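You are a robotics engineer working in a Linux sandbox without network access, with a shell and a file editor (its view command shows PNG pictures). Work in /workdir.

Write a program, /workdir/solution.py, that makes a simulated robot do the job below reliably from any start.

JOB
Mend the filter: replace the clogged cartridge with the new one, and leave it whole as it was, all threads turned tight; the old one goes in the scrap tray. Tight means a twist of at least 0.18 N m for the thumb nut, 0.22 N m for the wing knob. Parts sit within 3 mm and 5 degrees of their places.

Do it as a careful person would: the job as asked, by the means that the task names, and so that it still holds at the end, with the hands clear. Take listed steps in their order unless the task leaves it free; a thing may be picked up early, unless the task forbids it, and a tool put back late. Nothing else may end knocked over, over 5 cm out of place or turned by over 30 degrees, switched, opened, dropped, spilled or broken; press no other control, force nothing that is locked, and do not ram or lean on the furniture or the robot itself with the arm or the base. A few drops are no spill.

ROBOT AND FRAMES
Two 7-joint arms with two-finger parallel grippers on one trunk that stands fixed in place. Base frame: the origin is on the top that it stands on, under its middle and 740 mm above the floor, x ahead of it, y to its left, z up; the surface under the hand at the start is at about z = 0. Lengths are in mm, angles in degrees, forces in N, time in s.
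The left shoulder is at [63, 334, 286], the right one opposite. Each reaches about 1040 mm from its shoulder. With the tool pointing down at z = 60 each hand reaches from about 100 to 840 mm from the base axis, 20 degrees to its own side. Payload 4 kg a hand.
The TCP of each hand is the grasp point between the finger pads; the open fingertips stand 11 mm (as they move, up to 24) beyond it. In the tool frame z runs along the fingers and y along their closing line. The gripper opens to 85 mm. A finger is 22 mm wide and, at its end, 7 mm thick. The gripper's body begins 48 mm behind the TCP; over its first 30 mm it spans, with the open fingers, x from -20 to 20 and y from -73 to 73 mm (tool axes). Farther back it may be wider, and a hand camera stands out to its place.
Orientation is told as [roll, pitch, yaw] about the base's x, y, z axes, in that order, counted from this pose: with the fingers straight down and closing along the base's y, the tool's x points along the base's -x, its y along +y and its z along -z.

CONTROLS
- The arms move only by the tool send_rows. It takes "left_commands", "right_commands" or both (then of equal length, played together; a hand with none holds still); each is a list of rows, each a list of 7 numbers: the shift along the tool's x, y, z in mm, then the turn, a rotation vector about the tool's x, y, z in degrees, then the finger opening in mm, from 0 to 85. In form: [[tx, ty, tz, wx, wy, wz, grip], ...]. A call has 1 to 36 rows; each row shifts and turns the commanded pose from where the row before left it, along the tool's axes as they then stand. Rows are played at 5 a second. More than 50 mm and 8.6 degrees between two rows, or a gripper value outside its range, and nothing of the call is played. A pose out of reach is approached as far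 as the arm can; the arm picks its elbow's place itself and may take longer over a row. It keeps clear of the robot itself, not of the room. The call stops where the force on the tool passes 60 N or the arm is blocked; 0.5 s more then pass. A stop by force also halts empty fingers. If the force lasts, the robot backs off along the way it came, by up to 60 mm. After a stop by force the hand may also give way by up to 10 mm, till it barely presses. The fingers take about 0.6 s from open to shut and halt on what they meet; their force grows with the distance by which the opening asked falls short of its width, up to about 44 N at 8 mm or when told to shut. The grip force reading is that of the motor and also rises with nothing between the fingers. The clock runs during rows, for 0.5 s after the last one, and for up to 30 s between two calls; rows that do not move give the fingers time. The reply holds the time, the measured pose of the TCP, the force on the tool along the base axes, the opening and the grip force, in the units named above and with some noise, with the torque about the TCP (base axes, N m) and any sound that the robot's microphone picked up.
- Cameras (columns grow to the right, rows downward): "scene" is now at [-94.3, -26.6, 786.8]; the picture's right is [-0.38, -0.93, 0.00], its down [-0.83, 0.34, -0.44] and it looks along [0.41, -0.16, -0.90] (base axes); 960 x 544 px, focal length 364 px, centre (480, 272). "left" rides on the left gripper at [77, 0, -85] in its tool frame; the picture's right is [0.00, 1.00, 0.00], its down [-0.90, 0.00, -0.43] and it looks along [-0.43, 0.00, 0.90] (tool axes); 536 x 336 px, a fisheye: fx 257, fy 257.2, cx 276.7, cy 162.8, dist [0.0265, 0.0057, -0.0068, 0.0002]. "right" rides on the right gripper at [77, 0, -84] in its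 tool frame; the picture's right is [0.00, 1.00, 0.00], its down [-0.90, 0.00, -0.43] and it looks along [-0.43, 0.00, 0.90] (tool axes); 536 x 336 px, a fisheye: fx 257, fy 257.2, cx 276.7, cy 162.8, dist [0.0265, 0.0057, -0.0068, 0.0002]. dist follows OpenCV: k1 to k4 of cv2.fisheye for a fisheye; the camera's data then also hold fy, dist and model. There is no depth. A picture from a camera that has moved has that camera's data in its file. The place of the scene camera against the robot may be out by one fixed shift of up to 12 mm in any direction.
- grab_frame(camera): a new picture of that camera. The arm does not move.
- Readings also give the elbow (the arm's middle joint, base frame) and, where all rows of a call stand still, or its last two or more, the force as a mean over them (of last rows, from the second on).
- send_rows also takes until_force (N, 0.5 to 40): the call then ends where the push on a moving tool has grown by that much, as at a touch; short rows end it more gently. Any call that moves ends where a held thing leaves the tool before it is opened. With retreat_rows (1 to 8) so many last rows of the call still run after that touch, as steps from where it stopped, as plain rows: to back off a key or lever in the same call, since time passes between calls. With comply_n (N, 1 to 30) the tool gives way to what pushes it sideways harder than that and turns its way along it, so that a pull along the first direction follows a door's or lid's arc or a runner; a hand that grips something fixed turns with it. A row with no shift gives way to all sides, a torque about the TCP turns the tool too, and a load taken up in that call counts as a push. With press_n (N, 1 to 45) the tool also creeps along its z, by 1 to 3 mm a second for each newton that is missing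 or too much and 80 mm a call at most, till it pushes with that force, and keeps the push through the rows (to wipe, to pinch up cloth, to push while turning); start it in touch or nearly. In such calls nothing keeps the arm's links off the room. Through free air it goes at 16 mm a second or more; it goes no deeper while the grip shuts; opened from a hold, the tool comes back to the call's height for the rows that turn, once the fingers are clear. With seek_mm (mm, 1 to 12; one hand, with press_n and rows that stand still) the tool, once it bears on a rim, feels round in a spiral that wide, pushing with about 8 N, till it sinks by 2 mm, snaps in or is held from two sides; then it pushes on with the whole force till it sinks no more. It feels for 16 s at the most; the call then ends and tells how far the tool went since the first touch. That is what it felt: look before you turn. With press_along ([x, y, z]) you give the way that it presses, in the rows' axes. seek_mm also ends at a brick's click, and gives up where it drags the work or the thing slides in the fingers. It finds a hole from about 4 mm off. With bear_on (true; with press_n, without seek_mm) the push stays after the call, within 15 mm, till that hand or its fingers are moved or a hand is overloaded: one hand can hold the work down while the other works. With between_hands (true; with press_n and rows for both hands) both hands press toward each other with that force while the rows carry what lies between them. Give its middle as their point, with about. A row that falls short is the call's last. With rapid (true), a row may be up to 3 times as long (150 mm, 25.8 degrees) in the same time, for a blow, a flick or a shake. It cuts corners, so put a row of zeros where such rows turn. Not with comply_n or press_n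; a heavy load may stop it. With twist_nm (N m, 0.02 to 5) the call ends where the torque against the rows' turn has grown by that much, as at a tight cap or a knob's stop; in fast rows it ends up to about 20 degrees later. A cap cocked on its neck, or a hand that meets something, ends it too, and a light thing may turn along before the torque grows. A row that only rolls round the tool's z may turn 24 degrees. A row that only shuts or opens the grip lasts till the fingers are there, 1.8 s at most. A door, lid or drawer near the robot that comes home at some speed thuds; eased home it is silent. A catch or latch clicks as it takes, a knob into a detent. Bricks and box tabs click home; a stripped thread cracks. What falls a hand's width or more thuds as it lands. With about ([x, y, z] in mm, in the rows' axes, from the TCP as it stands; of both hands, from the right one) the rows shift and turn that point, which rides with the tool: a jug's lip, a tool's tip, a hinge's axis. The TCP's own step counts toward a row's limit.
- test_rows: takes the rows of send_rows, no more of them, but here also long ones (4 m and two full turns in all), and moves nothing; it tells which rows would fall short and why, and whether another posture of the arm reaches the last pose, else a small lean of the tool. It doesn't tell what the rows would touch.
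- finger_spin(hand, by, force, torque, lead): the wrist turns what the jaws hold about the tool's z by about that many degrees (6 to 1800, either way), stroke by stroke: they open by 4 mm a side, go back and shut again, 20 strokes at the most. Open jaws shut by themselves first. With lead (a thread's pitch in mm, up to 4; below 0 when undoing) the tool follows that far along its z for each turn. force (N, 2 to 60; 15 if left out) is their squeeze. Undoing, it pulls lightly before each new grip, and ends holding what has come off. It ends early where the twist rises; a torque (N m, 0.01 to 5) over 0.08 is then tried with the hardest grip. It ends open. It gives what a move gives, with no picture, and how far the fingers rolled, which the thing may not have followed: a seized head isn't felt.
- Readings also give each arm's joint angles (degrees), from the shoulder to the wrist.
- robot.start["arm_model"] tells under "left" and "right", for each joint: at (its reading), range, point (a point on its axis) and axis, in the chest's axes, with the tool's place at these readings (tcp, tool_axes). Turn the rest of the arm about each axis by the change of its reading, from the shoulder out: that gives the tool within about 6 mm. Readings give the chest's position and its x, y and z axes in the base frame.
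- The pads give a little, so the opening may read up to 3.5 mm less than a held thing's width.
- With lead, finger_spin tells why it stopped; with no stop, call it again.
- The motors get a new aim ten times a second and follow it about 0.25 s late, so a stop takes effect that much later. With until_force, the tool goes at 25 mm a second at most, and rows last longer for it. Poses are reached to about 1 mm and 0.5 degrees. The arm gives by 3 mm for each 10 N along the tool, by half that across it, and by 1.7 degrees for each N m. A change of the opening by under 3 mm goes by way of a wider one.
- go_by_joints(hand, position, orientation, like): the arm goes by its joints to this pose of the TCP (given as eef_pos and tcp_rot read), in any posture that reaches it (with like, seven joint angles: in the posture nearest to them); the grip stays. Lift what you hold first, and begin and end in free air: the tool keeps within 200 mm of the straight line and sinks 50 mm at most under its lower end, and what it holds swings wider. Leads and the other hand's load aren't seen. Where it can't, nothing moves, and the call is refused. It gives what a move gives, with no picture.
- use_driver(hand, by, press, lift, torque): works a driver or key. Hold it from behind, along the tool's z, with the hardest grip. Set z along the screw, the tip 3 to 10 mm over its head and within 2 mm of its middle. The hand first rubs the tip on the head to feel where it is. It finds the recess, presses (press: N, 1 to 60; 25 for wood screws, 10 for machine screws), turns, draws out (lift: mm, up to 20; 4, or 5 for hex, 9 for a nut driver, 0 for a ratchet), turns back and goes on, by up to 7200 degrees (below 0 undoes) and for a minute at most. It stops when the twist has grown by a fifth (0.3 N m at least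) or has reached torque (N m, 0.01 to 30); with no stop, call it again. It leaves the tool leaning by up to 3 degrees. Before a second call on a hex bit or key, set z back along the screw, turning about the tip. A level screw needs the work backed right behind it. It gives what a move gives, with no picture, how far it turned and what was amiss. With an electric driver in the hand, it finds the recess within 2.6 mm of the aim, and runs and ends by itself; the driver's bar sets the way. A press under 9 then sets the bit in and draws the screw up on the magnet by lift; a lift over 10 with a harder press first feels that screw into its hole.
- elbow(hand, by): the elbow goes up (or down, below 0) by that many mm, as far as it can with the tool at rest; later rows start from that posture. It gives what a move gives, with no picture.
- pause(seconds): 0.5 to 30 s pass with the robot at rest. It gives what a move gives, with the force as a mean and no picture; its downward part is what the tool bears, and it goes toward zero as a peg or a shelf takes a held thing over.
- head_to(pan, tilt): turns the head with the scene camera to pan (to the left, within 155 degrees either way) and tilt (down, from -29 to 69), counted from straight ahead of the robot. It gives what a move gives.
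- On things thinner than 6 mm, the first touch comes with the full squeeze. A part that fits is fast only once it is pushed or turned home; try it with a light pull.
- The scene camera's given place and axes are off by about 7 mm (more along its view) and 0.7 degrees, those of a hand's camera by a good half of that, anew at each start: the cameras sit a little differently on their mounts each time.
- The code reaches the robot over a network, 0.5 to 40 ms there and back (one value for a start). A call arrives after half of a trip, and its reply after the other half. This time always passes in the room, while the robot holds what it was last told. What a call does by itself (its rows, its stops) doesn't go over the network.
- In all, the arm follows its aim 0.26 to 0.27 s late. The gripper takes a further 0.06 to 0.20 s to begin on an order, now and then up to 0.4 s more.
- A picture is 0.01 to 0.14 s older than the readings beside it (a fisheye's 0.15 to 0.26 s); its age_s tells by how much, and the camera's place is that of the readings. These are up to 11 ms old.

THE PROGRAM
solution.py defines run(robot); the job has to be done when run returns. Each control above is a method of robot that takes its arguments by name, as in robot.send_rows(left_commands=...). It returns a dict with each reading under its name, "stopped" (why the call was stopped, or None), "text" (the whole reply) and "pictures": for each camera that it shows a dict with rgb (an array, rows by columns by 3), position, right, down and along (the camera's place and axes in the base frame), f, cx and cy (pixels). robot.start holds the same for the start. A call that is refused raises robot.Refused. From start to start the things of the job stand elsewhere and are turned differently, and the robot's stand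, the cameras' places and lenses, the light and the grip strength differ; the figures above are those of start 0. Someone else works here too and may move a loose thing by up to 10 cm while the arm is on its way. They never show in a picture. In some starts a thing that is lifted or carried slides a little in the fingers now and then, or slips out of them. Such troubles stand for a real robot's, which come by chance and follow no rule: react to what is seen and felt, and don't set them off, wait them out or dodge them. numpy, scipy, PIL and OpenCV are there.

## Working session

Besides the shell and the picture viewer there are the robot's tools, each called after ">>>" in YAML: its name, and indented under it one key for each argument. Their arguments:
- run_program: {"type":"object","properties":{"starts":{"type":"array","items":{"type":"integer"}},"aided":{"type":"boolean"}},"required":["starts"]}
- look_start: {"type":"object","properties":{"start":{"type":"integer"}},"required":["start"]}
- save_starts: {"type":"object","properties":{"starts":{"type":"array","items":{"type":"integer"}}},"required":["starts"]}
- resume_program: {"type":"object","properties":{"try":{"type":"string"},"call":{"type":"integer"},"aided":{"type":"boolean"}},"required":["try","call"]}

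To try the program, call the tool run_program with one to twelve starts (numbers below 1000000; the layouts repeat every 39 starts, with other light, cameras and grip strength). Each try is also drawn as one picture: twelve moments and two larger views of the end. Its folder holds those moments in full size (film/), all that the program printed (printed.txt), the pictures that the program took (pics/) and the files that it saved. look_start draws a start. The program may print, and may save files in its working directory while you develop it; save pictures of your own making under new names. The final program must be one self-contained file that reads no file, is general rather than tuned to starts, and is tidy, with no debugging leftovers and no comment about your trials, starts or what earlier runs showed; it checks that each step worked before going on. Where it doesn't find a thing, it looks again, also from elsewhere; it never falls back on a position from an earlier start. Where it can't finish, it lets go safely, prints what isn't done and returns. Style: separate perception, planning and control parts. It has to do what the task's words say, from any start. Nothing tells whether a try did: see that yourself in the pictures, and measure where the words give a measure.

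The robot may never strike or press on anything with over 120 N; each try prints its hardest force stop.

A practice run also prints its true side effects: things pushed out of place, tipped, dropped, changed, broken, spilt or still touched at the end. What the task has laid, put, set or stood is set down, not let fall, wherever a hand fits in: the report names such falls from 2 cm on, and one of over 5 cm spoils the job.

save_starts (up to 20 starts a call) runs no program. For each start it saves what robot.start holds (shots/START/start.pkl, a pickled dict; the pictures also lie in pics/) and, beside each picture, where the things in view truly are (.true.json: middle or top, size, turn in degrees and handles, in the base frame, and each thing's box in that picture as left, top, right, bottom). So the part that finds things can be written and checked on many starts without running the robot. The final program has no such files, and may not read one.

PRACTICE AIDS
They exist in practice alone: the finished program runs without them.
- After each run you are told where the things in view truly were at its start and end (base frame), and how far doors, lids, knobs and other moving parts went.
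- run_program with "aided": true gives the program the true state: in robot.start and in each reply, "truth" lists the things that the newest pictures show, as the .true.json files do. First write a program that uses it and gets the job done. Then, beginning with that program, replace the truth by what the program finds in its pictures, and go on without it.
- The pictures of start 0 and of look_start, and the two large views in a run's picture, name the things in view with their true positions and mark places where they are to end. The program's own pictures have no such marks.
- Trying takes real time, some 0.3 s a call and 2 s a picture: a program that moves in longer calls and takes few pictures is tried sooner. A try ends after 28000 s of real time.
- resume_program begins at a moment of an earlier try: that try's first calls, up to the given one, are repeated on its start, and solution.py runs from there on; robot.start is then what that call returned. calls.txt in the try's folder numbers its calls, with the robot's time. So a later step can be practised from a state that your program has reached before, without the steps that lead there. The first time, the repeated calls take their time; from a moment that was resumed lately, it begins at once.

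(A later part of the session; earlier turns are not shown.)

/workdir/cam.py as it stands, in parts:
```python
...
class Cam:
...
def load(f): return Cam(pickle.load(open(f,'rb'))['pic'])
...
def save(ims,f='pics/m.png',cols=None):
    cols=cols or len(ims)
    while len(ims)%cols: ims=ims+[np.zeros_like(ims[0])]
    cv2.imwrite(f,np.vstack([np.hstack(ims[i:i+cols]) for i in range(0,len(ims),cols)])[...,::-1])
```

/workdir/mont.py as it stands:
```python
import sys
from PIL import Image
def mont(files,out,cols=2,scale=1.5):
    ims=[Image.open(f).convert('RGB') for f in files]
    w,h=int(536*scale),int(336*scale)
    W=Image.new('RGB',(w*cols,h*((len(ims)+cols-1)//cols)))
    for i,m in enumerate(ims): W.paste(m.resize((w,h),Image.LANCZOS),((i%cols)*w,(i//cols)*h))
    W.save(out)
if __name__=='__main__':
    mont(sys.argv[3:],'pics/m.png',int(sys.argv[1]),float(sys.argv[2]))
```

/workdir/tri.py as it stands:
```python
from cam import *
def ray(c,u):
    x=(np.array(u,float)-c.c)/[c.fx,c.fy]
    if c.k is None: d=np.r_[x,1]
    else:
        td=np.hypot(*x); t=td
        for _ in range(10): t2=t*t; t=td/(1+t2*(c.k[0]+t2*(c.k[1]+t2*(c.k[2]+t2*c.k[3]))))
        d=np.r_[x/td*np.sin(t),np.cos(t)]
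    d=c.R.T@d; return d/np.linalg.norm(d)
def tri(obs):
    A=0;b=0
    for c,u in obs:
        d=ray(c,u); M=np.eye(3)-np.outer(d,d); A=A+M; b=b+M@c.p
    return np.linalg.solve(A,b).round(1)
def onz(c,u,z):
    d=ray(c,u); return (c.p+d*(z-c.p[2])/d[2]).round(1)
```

```bash
cd /workdir && cat tab.py && python3 tab.py; ls runs; cat shots/0/pics/000_scene.true.json | head -150
```

```text
import json,pickle,glob
for s in range(39):
    th={}
    for c in ('scene','left','right'):
        for t in json.load(open(f'shots/{s}/pics/000_{c}.true.json'))['things']:
            if 'centre' in t: th.setdefault(t['name'],t)
    d=pickle.load(open(f'shots/{s}/start.pkl','rb'))
    def f(n):
        t=th.get(n)
        return f"{n[:5]} {[int(x) for x in t['centre']]} y{int(t['yaw'])}" if t else n[:5]+' -'
    print(s,f('wing knob'),f('new cartridge'),f('scrap tray'),f('leaflet'),'| L',[int(x) for x in d['left_eef_pos']],'R',[int(x) for x in d['right_eef_pos']],d['head pan, tilt'], d['pictures']['scene']['position'], d['pictures']['scene']['f'], [n for n in th if n not in ('wing knob','new cartridge','scrap tray','leaflet','filter bowl','thumb nut','clogged cartridge')])
sizes={}
for s in range(39):
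    for t in json.load(open(f'shots/{s}/pics/000_scene.true.json'))['things']:
        sizes.setdefault(t['name'],set()).add((tuple(t['size']),tuple(t.get('foot_top_z',()))))
print(sizes)
0 wing  [215, 0, 128] y-90 new c [389, -147, 20] y-105 scrap [270, -320, 20] y-90 leafl [579, -115, 133] y-89 | L [459, 23, 412] R [438, -398, 370] [-22.0, 63.9] [-94.3 -26.6 786.8] 363.9 []
1 wing  [215, 100, 128] y-90 new c [139, -63, 20] y-36 scrap [270, -220, 20] y-90 leafl [528, 110, 133] y-92 | L [425, 174, 321] R [312, -209, 394] [12.2, 65.1] [-92.6  14.6 785.4] 442.5 []
2 wing  [215, 0, 128] y-90 new c [299, -164, 20] y-22 scrap [270, -320, 20] y-90 leafl [631, 102, 133] y-99 | L [459, 2, 362] R [424, -461, 404] [1.8, 68.8] [-96.8   1.9 781.2] 437.9 []
3 wing  [165, 50, 128] y-90 new c [114, -84, 20] y131 scrap - leafl [517, -69, 133] y-99 | L [458, -27, 397] R [419, -487, 412] [-18.2, 68.1] [-98.9 -20.1 781.9] 443.2 []
4 wing  [165, 100, 128] y-90 new c [162, -46, 20] y-128 scrap [220, -220, 20] y-90 leafl [586, 111, 133] y-89 | L [426, 172, 360] R [312, -210, 395] [23.2, 66.2] [-98.2  26.5 784.1] 334.6 []
5 wing  [215, 100, 128] y-90 new c [137, -60, 20] y-26 scrap [270, -220, 20] y-90 leafl [554, 130, 133] y-103 | L [433, 154, 328] R [387, -248, 371] [10.1, 61.3] [-86.3  13.2 790.2] 403.0 []
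6 wing  [600, -85, 128] y0 new c [659, 60, 20] y-165 scrap - leafl [544, 310, 133] y-16 | L [357, 116, 392] R [393, -239, 380] [-2.5, 44.1] [-63.6  -4.2 816. ] 371.8 []
7 wing  [215, 100, 128] y-90 new c [58, 94, 20] y-90 scrap [270, -220, 20] y-90 leafl [533, 171, 133] y-96 | L [336, 167, 384] R [423, -180, 316] [-3.6, 70.5] [-99.8  -3.7 779.3] 379.1 []
8 wing  [215, 0, 128] y-90 new c [35, -210, 20] y-168 scrap - leafl [588, -35, 133] y-85 | L [457, -43, 400] R [417, -550, 381] [-32.7, 63.5] [-99.9 -38.6 787.4] 362.8 []
9 wing  [185, -200, 128] y90 new c [309, -149, 20] y-89 scrap - leafl - | L [459, -5, 367] R [437, -594, 321] [9.3, 59.7] [-83.8  12.4 792.3] 385.1 []
10 wing  [215, 100, 128] y-90 new c [167, -74, 20] y-125 scrap [270, -220, 20] y-90 leafl [626, -5, 133] y-89 | L [435, 148, 360] R [404, -219, 388] [-9.5, 66.2] [-93.5 -11.1 784.1] 335.9 []
11 wing  [215, 50, 128] y-90 new c [384, 38, 20] y104 scrap [227, -198, 20] y-77 leafl [581, 72, 133] y-91 | L [349, 139, 413] R [477, -260, 327] [-26.2, 66.2] [-99.6 -29.6 784.2] 355.4 []
12 wing  [215, 100, 128] y-90 new c [167, -74, 20] y-11 scrap [270, -220, 20] y-90 leafl [601, -6, 133] y-92 | L [366, 82, 402] R [344, -150, 392] [18.2, 68.8] [-99.9  19.8 781.2] 348.8 []
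13 wing  [215, 0, 128] y-90 new c [285, -148, 20] y-102 scrap [270, -320, 20] y-90 leafl [638, 24, 133] y-96 | L [539, -69, 295] R [431, -412, 381] [-6.2, 65.6] [-92.1  -7.4 784.8] 331.9 []
14 wing  [265, 50, 128] y-90 new c [240, -137, 20] y-27 scrap [320, -270, 20] y-90 leafl [698, 54, 133] y-94 | L [458, 40, 381] R [379, -259, 380] [-13.8, 62.2] [-88.7 -17.4 788.9] 330.5 []
15 wing  [115, 150, 128] y-90 new c [202, -28, 20] y-132 scrap [170, -170, 20] y-90 leafl [424, 239, 133] y-87 | L [487, 331, 331] R [370, -66, 388] [-15.7, 68.8] [-99.1 -17.1 781.2] 382.2 []
16 wing  [215, 100, 128] y-90 new c [338, 36, 20] y179 scrap [270, -220, 20] y-90 leafl [560, 77, 133] y-93 | L [352, 132, 405] R [489, -236, 322] [-31.3, 68.8] [-106.   -32.8  781.2] 359.5 []
17 wing  [265, 50, 128] y-90 new c [110, 2, 20] y128 scrap [320, -270, 20] y-90 leafl [618, 91, 133] y-103 | L [538, 72, 351] R [363, -281, 381] [-23.1, 66.8] [-98.9 -26.  783.5] 331.2 []
18 wing  [600, -85, 128] y0 new c [696, 40, 20] y172 scrap - leafl [610, 235, 133] y-14 | L [432, 157, 349] R [342, -156, 408] [-16.7, 37.2] [-61.5 -29.7 828.1] 381.1 []
19 wing  [265, 50, 128] y-90 new c [210, -118, 20] y80 scrap [320, -270, 20] y-90 leafl [625, -83, 133] y-88 | L [458, 29, 371] R [344, -304, 405] [6.9, 68.8] [-97.2   7.7 781.2] 410.5 []
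20 wing  [215, -50, 128] y-90 new c [19, -198, 20] y41 scrap [270, -370, 20] y-90 leafl [605, 48, 133] y-84 | L [454, -70, 415] R [434, -539, 359] [-19.5, 68.9] [-100.7  -21.   781. ] 450.3 []
21 wing  [600, -85, 128] y0 new c [634, 53, 20] y-37 scrap - leafl - | L [353, 130, 391] R [322, -193, 408] [0.0, 45.8] [-6.530e+01  1.000e-01  8.133e+02] 401.9 []
22 wing  [215, 50, 128] y-90 new c [223, -70, 20] y77 scrap [270, -270, 20] y-90 leafl [534, 113, 133] y-95 | L [458, 31, 376] R [488, -415, 334] [-12.9, 65.2] [-92.9 -15.3 785.3] 407.4 []
23 wing  [215, -50, 128] y-90 new c [192, -214, 20] y49 scrap [270, -370, 20] y-90 leafl [554, 83, 133] y-83 | L [452, -79, 295] R [399, -487, 339] [-41.6, 68.8] [-112.8  -42.   781.2] 367.3 []
24 wing  [215, 100, 128] y-90 new c [202, -71, 20] y-48 scrap [270, -220, 20] y-90 leafl [597, 1, 133] y-99 | L [357, 118, 404] R [421, -184, 357] [-5.5, 65.7] [-92.1  -6.5 784.8] 335.8 []
25 wing  [600, -85, 128] y0 new c [727, -98, 20] y33 scrap - leafl - | L [361, 102, 388] R [417, -192, 343] [-0.3, 45.0] [-6.440e+01 -5.000e-01  8.147e+02] 347.4 []
26 wing  [115, 150, 128] y-90 new c [259, 99, 20] y-23 scrap [170, -170, 20] y-90 leafl [470, 168, 133] y-80 | L [434, 452, 384] R [375, -11, 335] [-8.2, 68.8] [-97.5  -9.  781.2] 402.0 []
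27 wing  [215, 50, 128] y-90 new c [261, -125, 20] y-166 scrap [270, -270, 20] y-90 leafl [639, 58, 133] y-91 | L [455, 60, 409] R [366, -277, 334] [3.4, 68.8] [-96.9   3.7 781.1] 370.2 []
28 wing  [600, -85, 128] y0 new c [671, 52, 20] y68 scrap - leafl [503, 253, 133] y-10 | L [363, 97, 383] R [332, -175, 418] [-26.1, 34.6] [-65.9 -46.2 832.9] 330.6 []
29 wing  [600, -85, 128] y0 new c [705, -204, 20] y-93 scrap - leafl [481, 234, 133] y-16 | L [365, 89, 384] R [374, -267, 335] [-4.0, 44.1] [-63.7  -6.8 816.1] 362.8 []
30 wing  [265, 50, 128] y-90 new c [376, 131, 20] y22 scrap [279, -173, 20] y166 leafl [663, -43, 133] y-79 | L [337, 166, 418] R [426, -173, 368] [9.1, 64.3] [-90.5  11.1 786.4] 430.9 []
31 wing  [600, -85, 128] y0 new c [727, -284, 20] y-24 scrap - leafl [621, 239, 133] y21 | L [368, 75, 335] R [474, -266, 317] [-9.2, 44.5] [-65.1 -15.4 815.5] 404.4 []
32 wing  [215, 0, 128] y-90 new c [245, -173, 20] y-121 scrap [270, -320, 20] y-90 leafl [581, -113, 133] y-88 | L [539, -63, 295] R [368, -506, 405] [-10.1, 66.0] [-93.4 -11.9 784.3] 341.6 []
33 wing  [215, 50, 128] y-90 new c [209, -96, 20] y76 scrap [270, -270, 20] y-90 leafl [532, 139, 133] y-95 | L [459, 29, 378] R [348, -299, 389] [-5.8, 59.8] [-83.3  -7.8 792.2] 408.5 []
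34 wing  [265, 100, 128] y-90 new c [387, 146, 20] y91 scrap [320, -220, 20] y-90 leafl [606, 167, 133] y-97 | L [342, 156, 418] R [361, -103, 354] [-10.4, 63.4] [-89.6 -12.9 787.4] 412.1 []
35 wing  [265, 50, 128] y-90 new c [364, -172, 20] y110 scrap [186, -177, 20] y-170 leafl [582, 145, 133] y-84 | L [458, 37, 423] R [380, -259, 351] [3.1, 68.8] [-96.8   3.4 781.2] 325.8 []
36 wing  [215, 100, 128] y-90 new c [147, -40, 20] y-125 scrap [270, -220, 20] y-90 leafl [544, 22, 133] y-100 | L [431, 158, 350] R [404, -220, 367] [3.2, 65.2] [-91.1   3.9 785.3] 335.3 []
37 wing  [165, -50, 128] y-90 new c [81, -190, 20] y153 scrap [220, -370, 20] y-90 leafl [555, -110, 133] y-92 | L [458, -30, 412] R [376, -501, 405] [-51.8, 66.2] [-118.4  -52.9  784. ] 451.7 []
38 wing  [165, -50, 128] y-90 new c [119, -228, 20] y-32 scrap [220, -370, 20] y-90 leafl [520, -151, 133] y-91 | L [459, -18, 408] R [360, -512, 358] [-28.2, 67.9] [-103.1  -30.5  782.1] 416.1 []
{'new cartridge': {((56.0, 56.0, 40.0), (0.0, 40.0))}, 'filter bowl': {((91.0, 91.0, 88.0), (28.0, 116.0))}, 'thumb nut': {((49.0, 49.0, 19.0), (75.0, 94.0))}, 'wing knob': {((46.0, 20.0, 24.0), (116.0, 140.0))}, 'clogged cartridge': {((56.0, 56.0, 40.0), (35.0, 75.0))}, 'scrap tray': {((150.0, 130.0, 40.0), (0.0, 40.0)), ((144.0, 124.0), ())}, 'leaflet': {((420.0, 193.0, 265.0), (0.0, 265.0))}}
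002_start1
004_start0
005_start0
006_start0
007_start0
008_start0
009_start0
010_start0
011_start0
012_start0
013_start0
014_start0
015_start0
016_start0
017_start0
018_start0
019_start0
020_start0
{"time_s": 0.0, "things": [{"name": "new cartridge", "centre": [389.0, -147.0, 20.0], "size": [56.0, 56.0, 40.0], "yaw": -105.0, "tilt": 0, "foot_top_z": [0.0, 40.0], "box": [434, 218, 459, 246]}, {"name": "filter bowl", "centre": [215.0, 0.0, 72.0], "size": [91.0, 91.0, 88.0], "yaw": -90.0, "tilt": 0, "foot_top_z": [28.0, 116.0], "box": [382, 282, 433, 335]}, {"name": "thumb nut", "centre": [215.0, 0.0, 84.0], "size": [49.0, 49.0, 19.0], "yaw": -90.0, "tilt": 0, "foot_top_z": [75.0, 94.0], "box": [395, 295, 419, 317]}, {"name": "wing knob", "centre": [215.0, 0.0, 128.0], "size": [46.0, 20.0, 24.0], "yaw": -90.0, "tilt": 0, "foot_top_z": [116.0, 140.0], "box": [390, 289, 414, 304]}, {"name": "clogged cartridge", "centre": [215.0, 0.0, 55.0], "size": [56.0, 56.0, 40.0], "yaw": -90.0, "tilt": 0, "foot_top_z": [35.0, 75.0], "box": [393, 295, 424, 325]}, {"name": "scrap tray", "top": [270.0, -320.0, 4.0], "size": [144.0, 124.0], "yaw": -90.0}, {"name": "leaflet", "centre": [579.0, -115.0, 133.0], "size": [420.0, 193.0, 265.0], "yaw": -89.0, "tilt": 0, "foot_top_z": [0.0, 265.0], "box": [284, 60, 497, 239]}, {"name": "scrap tray", "centre": [270.0, -320.0, 20.0], "size": [150.0, 130.0, 40.0], "yaw": -90.0, "tilt": 0, "foot_top_z": [0.0, 40.0], "box": [493, 213, 572, 282]}]}
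```

View /workdir/shots/0/pics/000_scene.png

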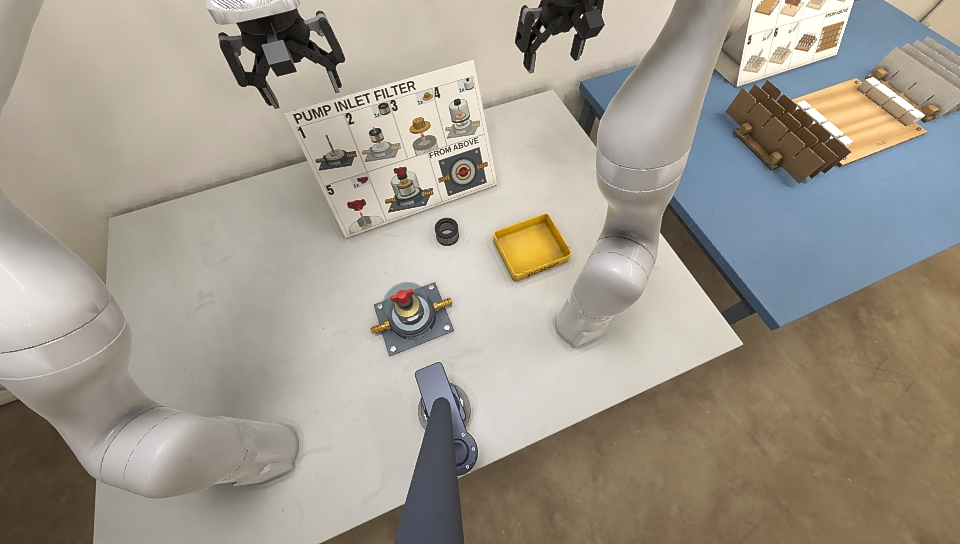

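```bash
cd /workdir && ls runs/004_start0 runs/007_start0 runs/008_start0 runs/011_start0 runs/012_start0 runs/013_start0 runs/015_start0 | tr '\n' ' '; python3 -c "
import pickle
d=pickle.load(open('shots/0/start.pkl','rb'))
print(d['arm_model']['right'])
print({k:v for k,v in d['pictures']['right'].items() if k!='rgb'})
"
```

```text
runs/004_start0: a0.pkl a0.png a1.pkl a1.png a2.pkl a2.png a3.pkl a3.png a4.pkl a4.png a5.pkl a5.png a6.pkl a6.png a7.pkl a7.png calls.txt film film.png pics printed.txt s5.pkl s5.png solution.py  runs/007_start0: a0.pkl a0.png calls.txt film film.png pics printed.txt solution.py  runs/008_start0: a0.pkl a0.png a1.pkl a1.png a2.pkl a2.png a3.pkl a3.png a4.pkl a4.png a5.pkl a5.png calls.txt film film.png pics printed.txt solution.py  runs/011_start0: a0.pkl a0.png a1.pkl a1.png a2.pkl a2.png a3.pkl a3.png a4.pkl a4.png a5.pkl a5.png a6.pkl a6.png calls.txt film film.png pics printed.txt solution.py  runs/012_start0: a0.pkl a0.png a1.pkl a1.png a2.pkl a2.png a3.pkl a3.png a4.pkl a4.png a5.pkl a5.png calls.txt film film.png pics printed.txt solution.py  runs/013_start0: a0.pkl a0.png a1.pkl a1.png a2.pkl a2.png a3.pkl a3.png a4.pkl a4.png a5.pkl a5.png calls.txt film film.png pics printed.txt solution.py  runs/015_start0: a0.pkl a0.png a1.pkl a1.png a2.pkl a2.png a3.pkl a3.png a4.pkl a4.png a5.pkl a5.png calls.txt film film.png pics printed.txt solution.py {'at': [37.54, 14.1, 62.83, 85.59, -12.53, 87.89, -154.97], 'range': [[-175.0, 175.0], [-126.0, 126.0], [-175.0, 175.0], [2.0, 145.0], [-175.0, 175.0], [-117.0, 117.0], [-175.0, 175.0]], 'point': [[60.0, -330.0, -128.3], [63.3, -334.3, 0.0], [107.8, -308.1, 204.1], [151.0, -271.2, 406.7], [342.4, -353.7, 397.8], [438.4, -398.3, 393.9], [438.5, -398.2, 226.5]], 'axis': [[0.0, 0.0, 1.0], [-0.6093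, 0.793, 0.0], [-0.1932, -0.1485, -0.9699], [0.4059, 0.8878, -0.2168], [-0.9055, 0.4229, 0.0364], [0.4232, 0.9061, 0.0], [-0.0004, 0.0002, 1.0]], 'slides': [False, False, False, False, False, False, False], 'tcp': [438.5, -398.2, 84.4], 'tool_axes': [[-1.0, 0.0, -0.0004], [0.0, 1.0, -0.0002], [0.0004, -0.0002, -1.0]]}
{'position': array([ 362.1, -398.6,  454.9]), 'right': array([-1.e-03,  1.e+00,  1.e-04]), 'down': array([9.025e-01, 8.000e-04, 4.306e-01]), 'along': array([ 4.306e-01,  5.000e-04, -9.025e-01]), 'f': 257.0, 'cx': 276.7, 'cy': 162.8, 'fy': 257.2, 'dist': array([ 0.0265,  0.0057, -0.0068,  0.0002]), 'model': 'fisheye', 'age_s': 0.197}
```

```bash
cd /workdir && python3 mont.py 3 1 runs/004_start0/a0.png runs/004_start0/a2.png runs/004_start0/a4.png runs/004_start0/a7.png runs/007_start0/a0.png runs/008_start0/a0.png runs/008_start0/a1.png runs/008_start0/a2.png runs/008_start0/a4.png runs/011_start0/a0.png runs/011_start0/a2.png runs/011_start0/a4.png; python3 - <<'E'
import pickle
for f in "004_start0/a0 004_start0/a2 004_start0/a4 004_start0/a7 007_start0/a0 008_start0/a0 008_start0/a1 008_start0/a2 008_start0/a4 011_start0/a0 011_start0/a2 011_start0/a4".split():
    d=pickle.load(open('runs/'+f+'.pkl','rb')); r=d['r']; print(f,r['left_eef_pos'],r['left_tcp_rot'],r['left_finger_gap'])
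E
```

```text
Traceback (most recent call last):
  File "<stdin>", line 3, in <module>
KeyError: 'left_eef_pos'
```

View /workdir/pics/m.png

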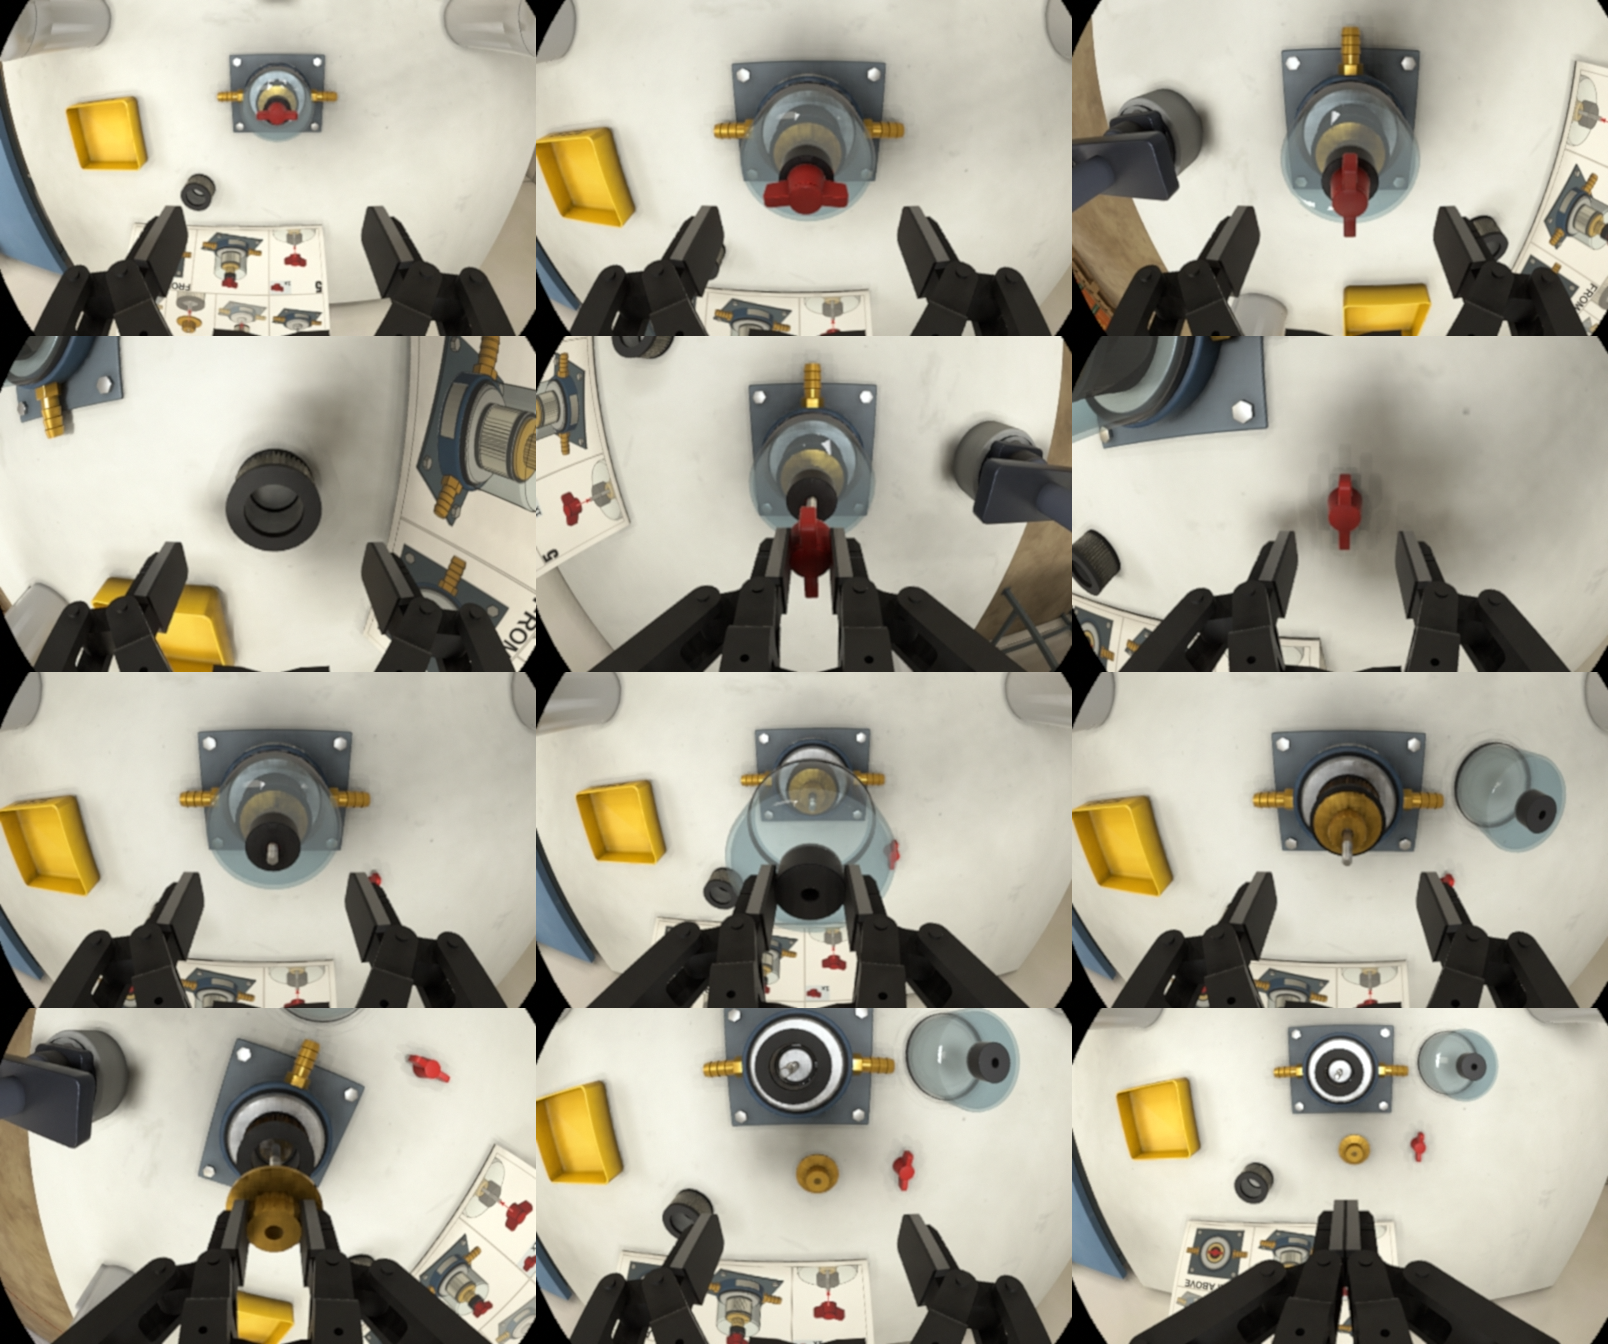

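```bash
cd /workdir && python3 - <<'E'
from PIL import Image
S=[6,9,25,31,20,7]
W=Image.new('RGB',(768*2,435*3))
for i,s in enumerate(S): W.paste(Image.open(f'shots/{s}/pics/000_scene.png').convert('RGB').resize((768,435),Image.LANCZOS),((i%2)*768,(i//2)*435))
W.save('pics/m.png')
E
```

```text
(no output)
```

View /workdir/pics/m.png

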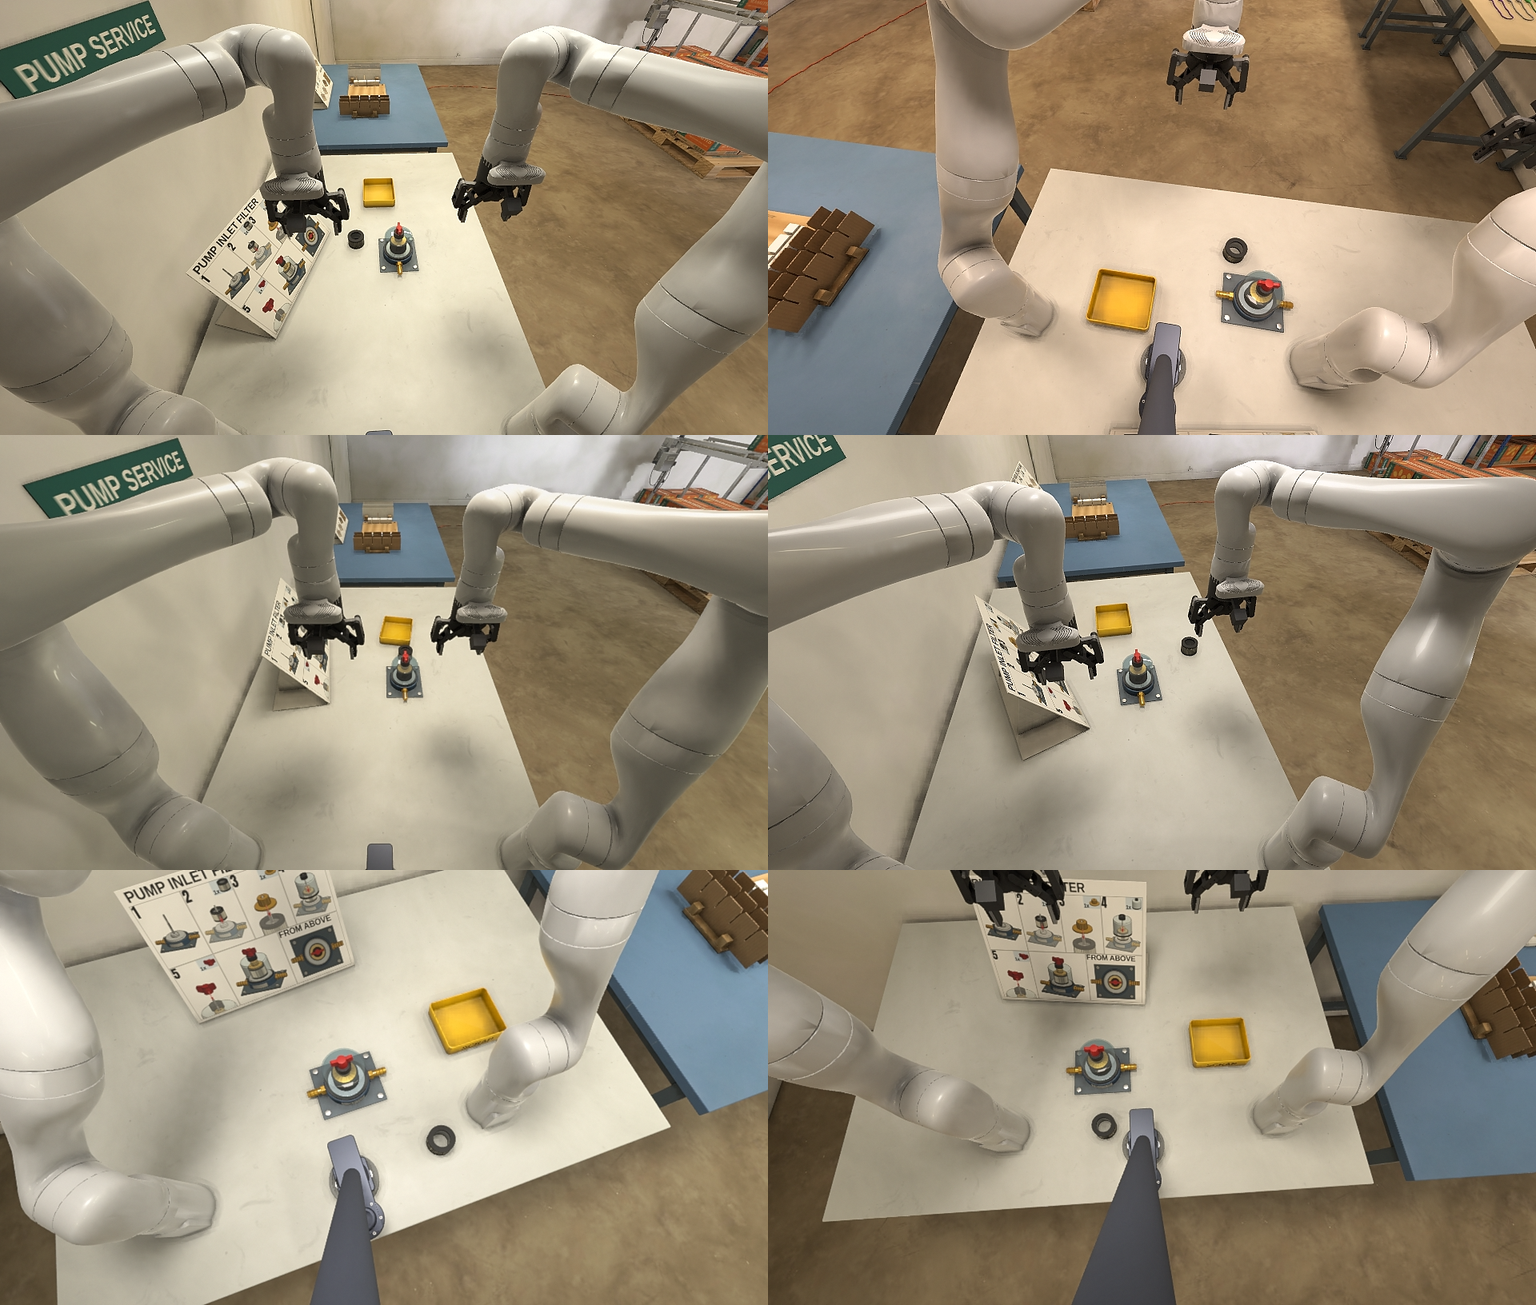

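```bash
mkdir -p /workdir/src && cd /workdir && python3 - <<'E'
import pickle,numpy as np,cv2
from cam import *
from tri import onz
d=pickle.load(open('shots/6/start.pkl','rb')); c=Cam(d['pictures']['scene'])
for u in [(229,490),(255,420),(680,490),(566,192)]: print(onz(c,u,0))
for k in ('left_elbow','right_elbow'): print(d[k])
d=pickle.load(open('shots/25/start.pkl','rb')); c=Cam(d['pictures']['scene'])
for u in [(180,530),(290,330),(670,460)]: print(onz(c,u,0))
d=pickle.load(open('shots/9/start.pkl','rb')); c=Cam(d['pictures']['scene'])
for u in [(355,212),(880,278),(500,537)]: print(onz(c,u,0))
E
cat runs/020_start0/solution.py | tail -40; cat runs/018_start0/printed.txt | head -40 | cut -c1-200
```

```text
[184.4 478.4   0. ]
[324.8 481.9   0. ]
[ 144.9 -406.8    0. ]
[1226.8 -410.6    0. ]
[115.1, 320.8, 702.9]
[161.7, -450.4, 676.6]
[ 59.3 569.9   0. ]
[520.7 536.7   0. ]
[ 176.5 -410.7    0. ]
[500.4 439.8   0. ]
[ 509.2 -848.     0. ]
[-136.   -30.5    0. ]
    def move(s,p,R=None,step=40,**k):
        return s.send(s.rows(np.array(p,float),s.R if R is None else R,step),**k)
    def setgrip(s,g):
        s.grip=g; return s.send([[0,0,0,0,0,0,g]])
    def call(s,name,**k):
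        s.r=getattr(s.robot,name)(**k); print(name,k,brief(s.r,s.h),extra(s.r)); return s.r
    def snap(s,name,cam=None):
        cam=cam or s.h
        r=s.robot.grab_frame(camera=cam)
        pic=r['pictures'][cam]
        pickle.dump({'pic':pic,'r':{k:v for k,v in r.items() if k!='pictures'}},open(name+'.pkl','wb'))
        Image.fromarray(np.asarray(pic['rgb'])).save(name+'.png')
        return pic
def truth(r,name):
    for t in r['truth']:
        if t['name']==name and 'centre' in t: return t
def tr(r,*names):
    return [(t['name'],t['centre'],t['yaw'],t['tilt']) for t in r['truth'] if 'centre' in t and (not names or t['name'] in names)]
def go(A,p,R=None,**k):
    A.move(p,R,**k)
    if np.linalg.norm(A.p-p)>0.7: A.move(p,R)
def allt(robot,*n):
    r=robot.grab_frame(camera='left');print(tr(r,*n))
def lean(yaw,t): return rot(0,0,yaw)@Rot.from_euler('y',t,degrees=True).as_matrix()
def run(robot):
    A=Arm(robot,'left'); A.grip=0
    NAME='wing knob'
    def turn(d,n,**k):
        r=robot.send_rows(left_commands=[[0,0,0,0,0,d,0]]*n,**k); A.r=r
        print(d,k,r['left_tcp_rot'][2],r['left_wrist_torque'][2],r['left_finger_gap'],'STOP' if r['stopped'] else '',r.get('heard',''),end=' | ')
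        return r
    def yaw():
        r=robot.grab_frame(camera='left'); print('TRUE',tr(r,NAME)[0][2])
    for d in (2,6):
      for tw in (0.1,0.2,0.3,0.4,0.5):
        turn(-5,int((25-A.r['left_tcp_rot'][2])/5))
        turn(d,int(72/d),twist_nm=tw); yaw()
    A.setgrip(56); A.setgrip(0)
    for tw in (0.5,0.4,0.3,0.2):
        turn(-1,3,twist_nm=tw); yaw()
-88.8 0.0  | -87.8 -0.1  | -86.8 -0.04  | -85.8 -0.02  | -84.8 -0.06  | -83.8 0.0  | -82.8 -0.01  | -81.8 -0.07  | -80.9 -0.02  | -79.8 0.0  | -78.8 -0.05  | -77.8 -0.03  | TRUE -79.0
-78.6 0.05  | -79.4 -0.02  | -80.6 -0.01  | -81.5 -0.02  | -82.5 0.06  | -83.8 0.06  | -84.6 0.12  | -85.5 0.08  | -86.3 0.03  | -87.7 0.1  | -88.5 0.03  | -89.8 0.05  | -90.6 0.05  | -91.5 0.03  | -9
t=79.0 p=215.1 0.1 143.0 r=0.3 -0.2 -108.0 F=-0.8 0.7 -0.3 T=-0.04 0.01 0.0 gap=41.1 gf=0.1 q7=168.2  
TRUE -102.0
t=80.2 p=215.1 0.1 143.0 r=0.3 -0.2 -108.0 F=-0.2 -1.2 -0.1 T=0.06 0.05 -0.01 gap=20.0 gf=43.9 q7=168.3  
-107.2 0.02  | -106.1 -0.16  | -104.9 -0.12  | -103.9 -0.15  | -103.0 -0.16  | -102.1 -0.09  | -101.1 0.0  | -100.1 0.04  | -99.2 -0.08  | -97.9 -0.11  | -97.0 -0.13  | -95.9 0.02  | TRUE -90.0
-96.7 0.01  | -97.5 0.07  | -98.3 0.13  | -99.7 0.11  | -100.5 0.09  | -101.7 0.11  | -102.5 0.1  | -103.4 0.07  | -104.7 0.11  | -105.6 -0.08  | -106.6 0.0  | -107.6 0.09  | -108.6 0.04  | -109.6 0.0
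t=137.6 p=214.3 -1.3 144.1 r=0.3 0.1 -125.9 F=-0.5 1.0 0.0 T=0.03 0.01 0.04 gap=40.8 gf=0.1 q7=175.4  
TRUE -102.0
t=138.7 p=214.1 -1.2 144.0 r=0.2 0.1 -125.9 F=-0.8 -0.4 1.0 T=0.05 -0.17 -0.02 gap=18.5 gf=43.8 q7=175.4  
-124.9 0.0  | -123.9 0.0  | -122.9 -0.14  | -121.9 0.0  | -120.9 -0.07  | -119.9 -0.08  | -118.9 -0.06  | -117.9 0.01  | -117.0 -0.02  | -116.0 -0.09  | -115.1 0.04  | -114.0 0.12  | TRUE -92.0
-115.1 0.06  | -116.6 0.05  | -118.0 0.02  | -119.6 0.05  | -121.0 0.01  | -122.5 0.21  | -123.9 -0.02  | -125.4 0.24  | -126.9 0.2  | -128.2 0.1  | -129.8 0.01  | -131.3 0.29  | -132.8 0.12  | -134.3
```

```bash
cd /workdir && python3 - <<'E'
from cam import *
ims=[]
c=load('runs/007_start0/a0.pkl'); ims.append(cv2.resize(c.rgb[150:280,210:340],None,fx=3,fy=3,interpolation=cv2.INTER_CUBIC))
c=load('runs/008_start0/a0.pkl'); ims.append(cv2.resize(c.rgb[110:240,210:340],None,fx=3,fy=3,interpolation=cv2.INTER_CUBIC))
c=load('runs/011_start0/a0.pkl'); ims.append(cv2.resize(c.rgb[130:260,210:340],None,fx=3,fy=3,interpolation=cv2.INTER_CUBIC))
c=load('runs/008_start0/a2.pkl'); ims.append(cv2.resize(c.rgb[130:260,210:340],None,fx=3,fy=3,interpolation=cv2.INTER_CUBIC))
for f in ('015_start0/a0','015_start0/a2','015_start0/a3','015_start0/a4'):
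    c=load('runs/'+f+'.pkl'); ims.append(cv2.resize(c.rgb[50:310,146:406],None,fx=1.5,fy=1.5,interpolation=cv2.INTER_CUBIC))
ims=[(255*(i/255.)**.7).astype(np.uint8) for i in ims]
save(ims,cols=4)
E
```

```text
(no output)
```

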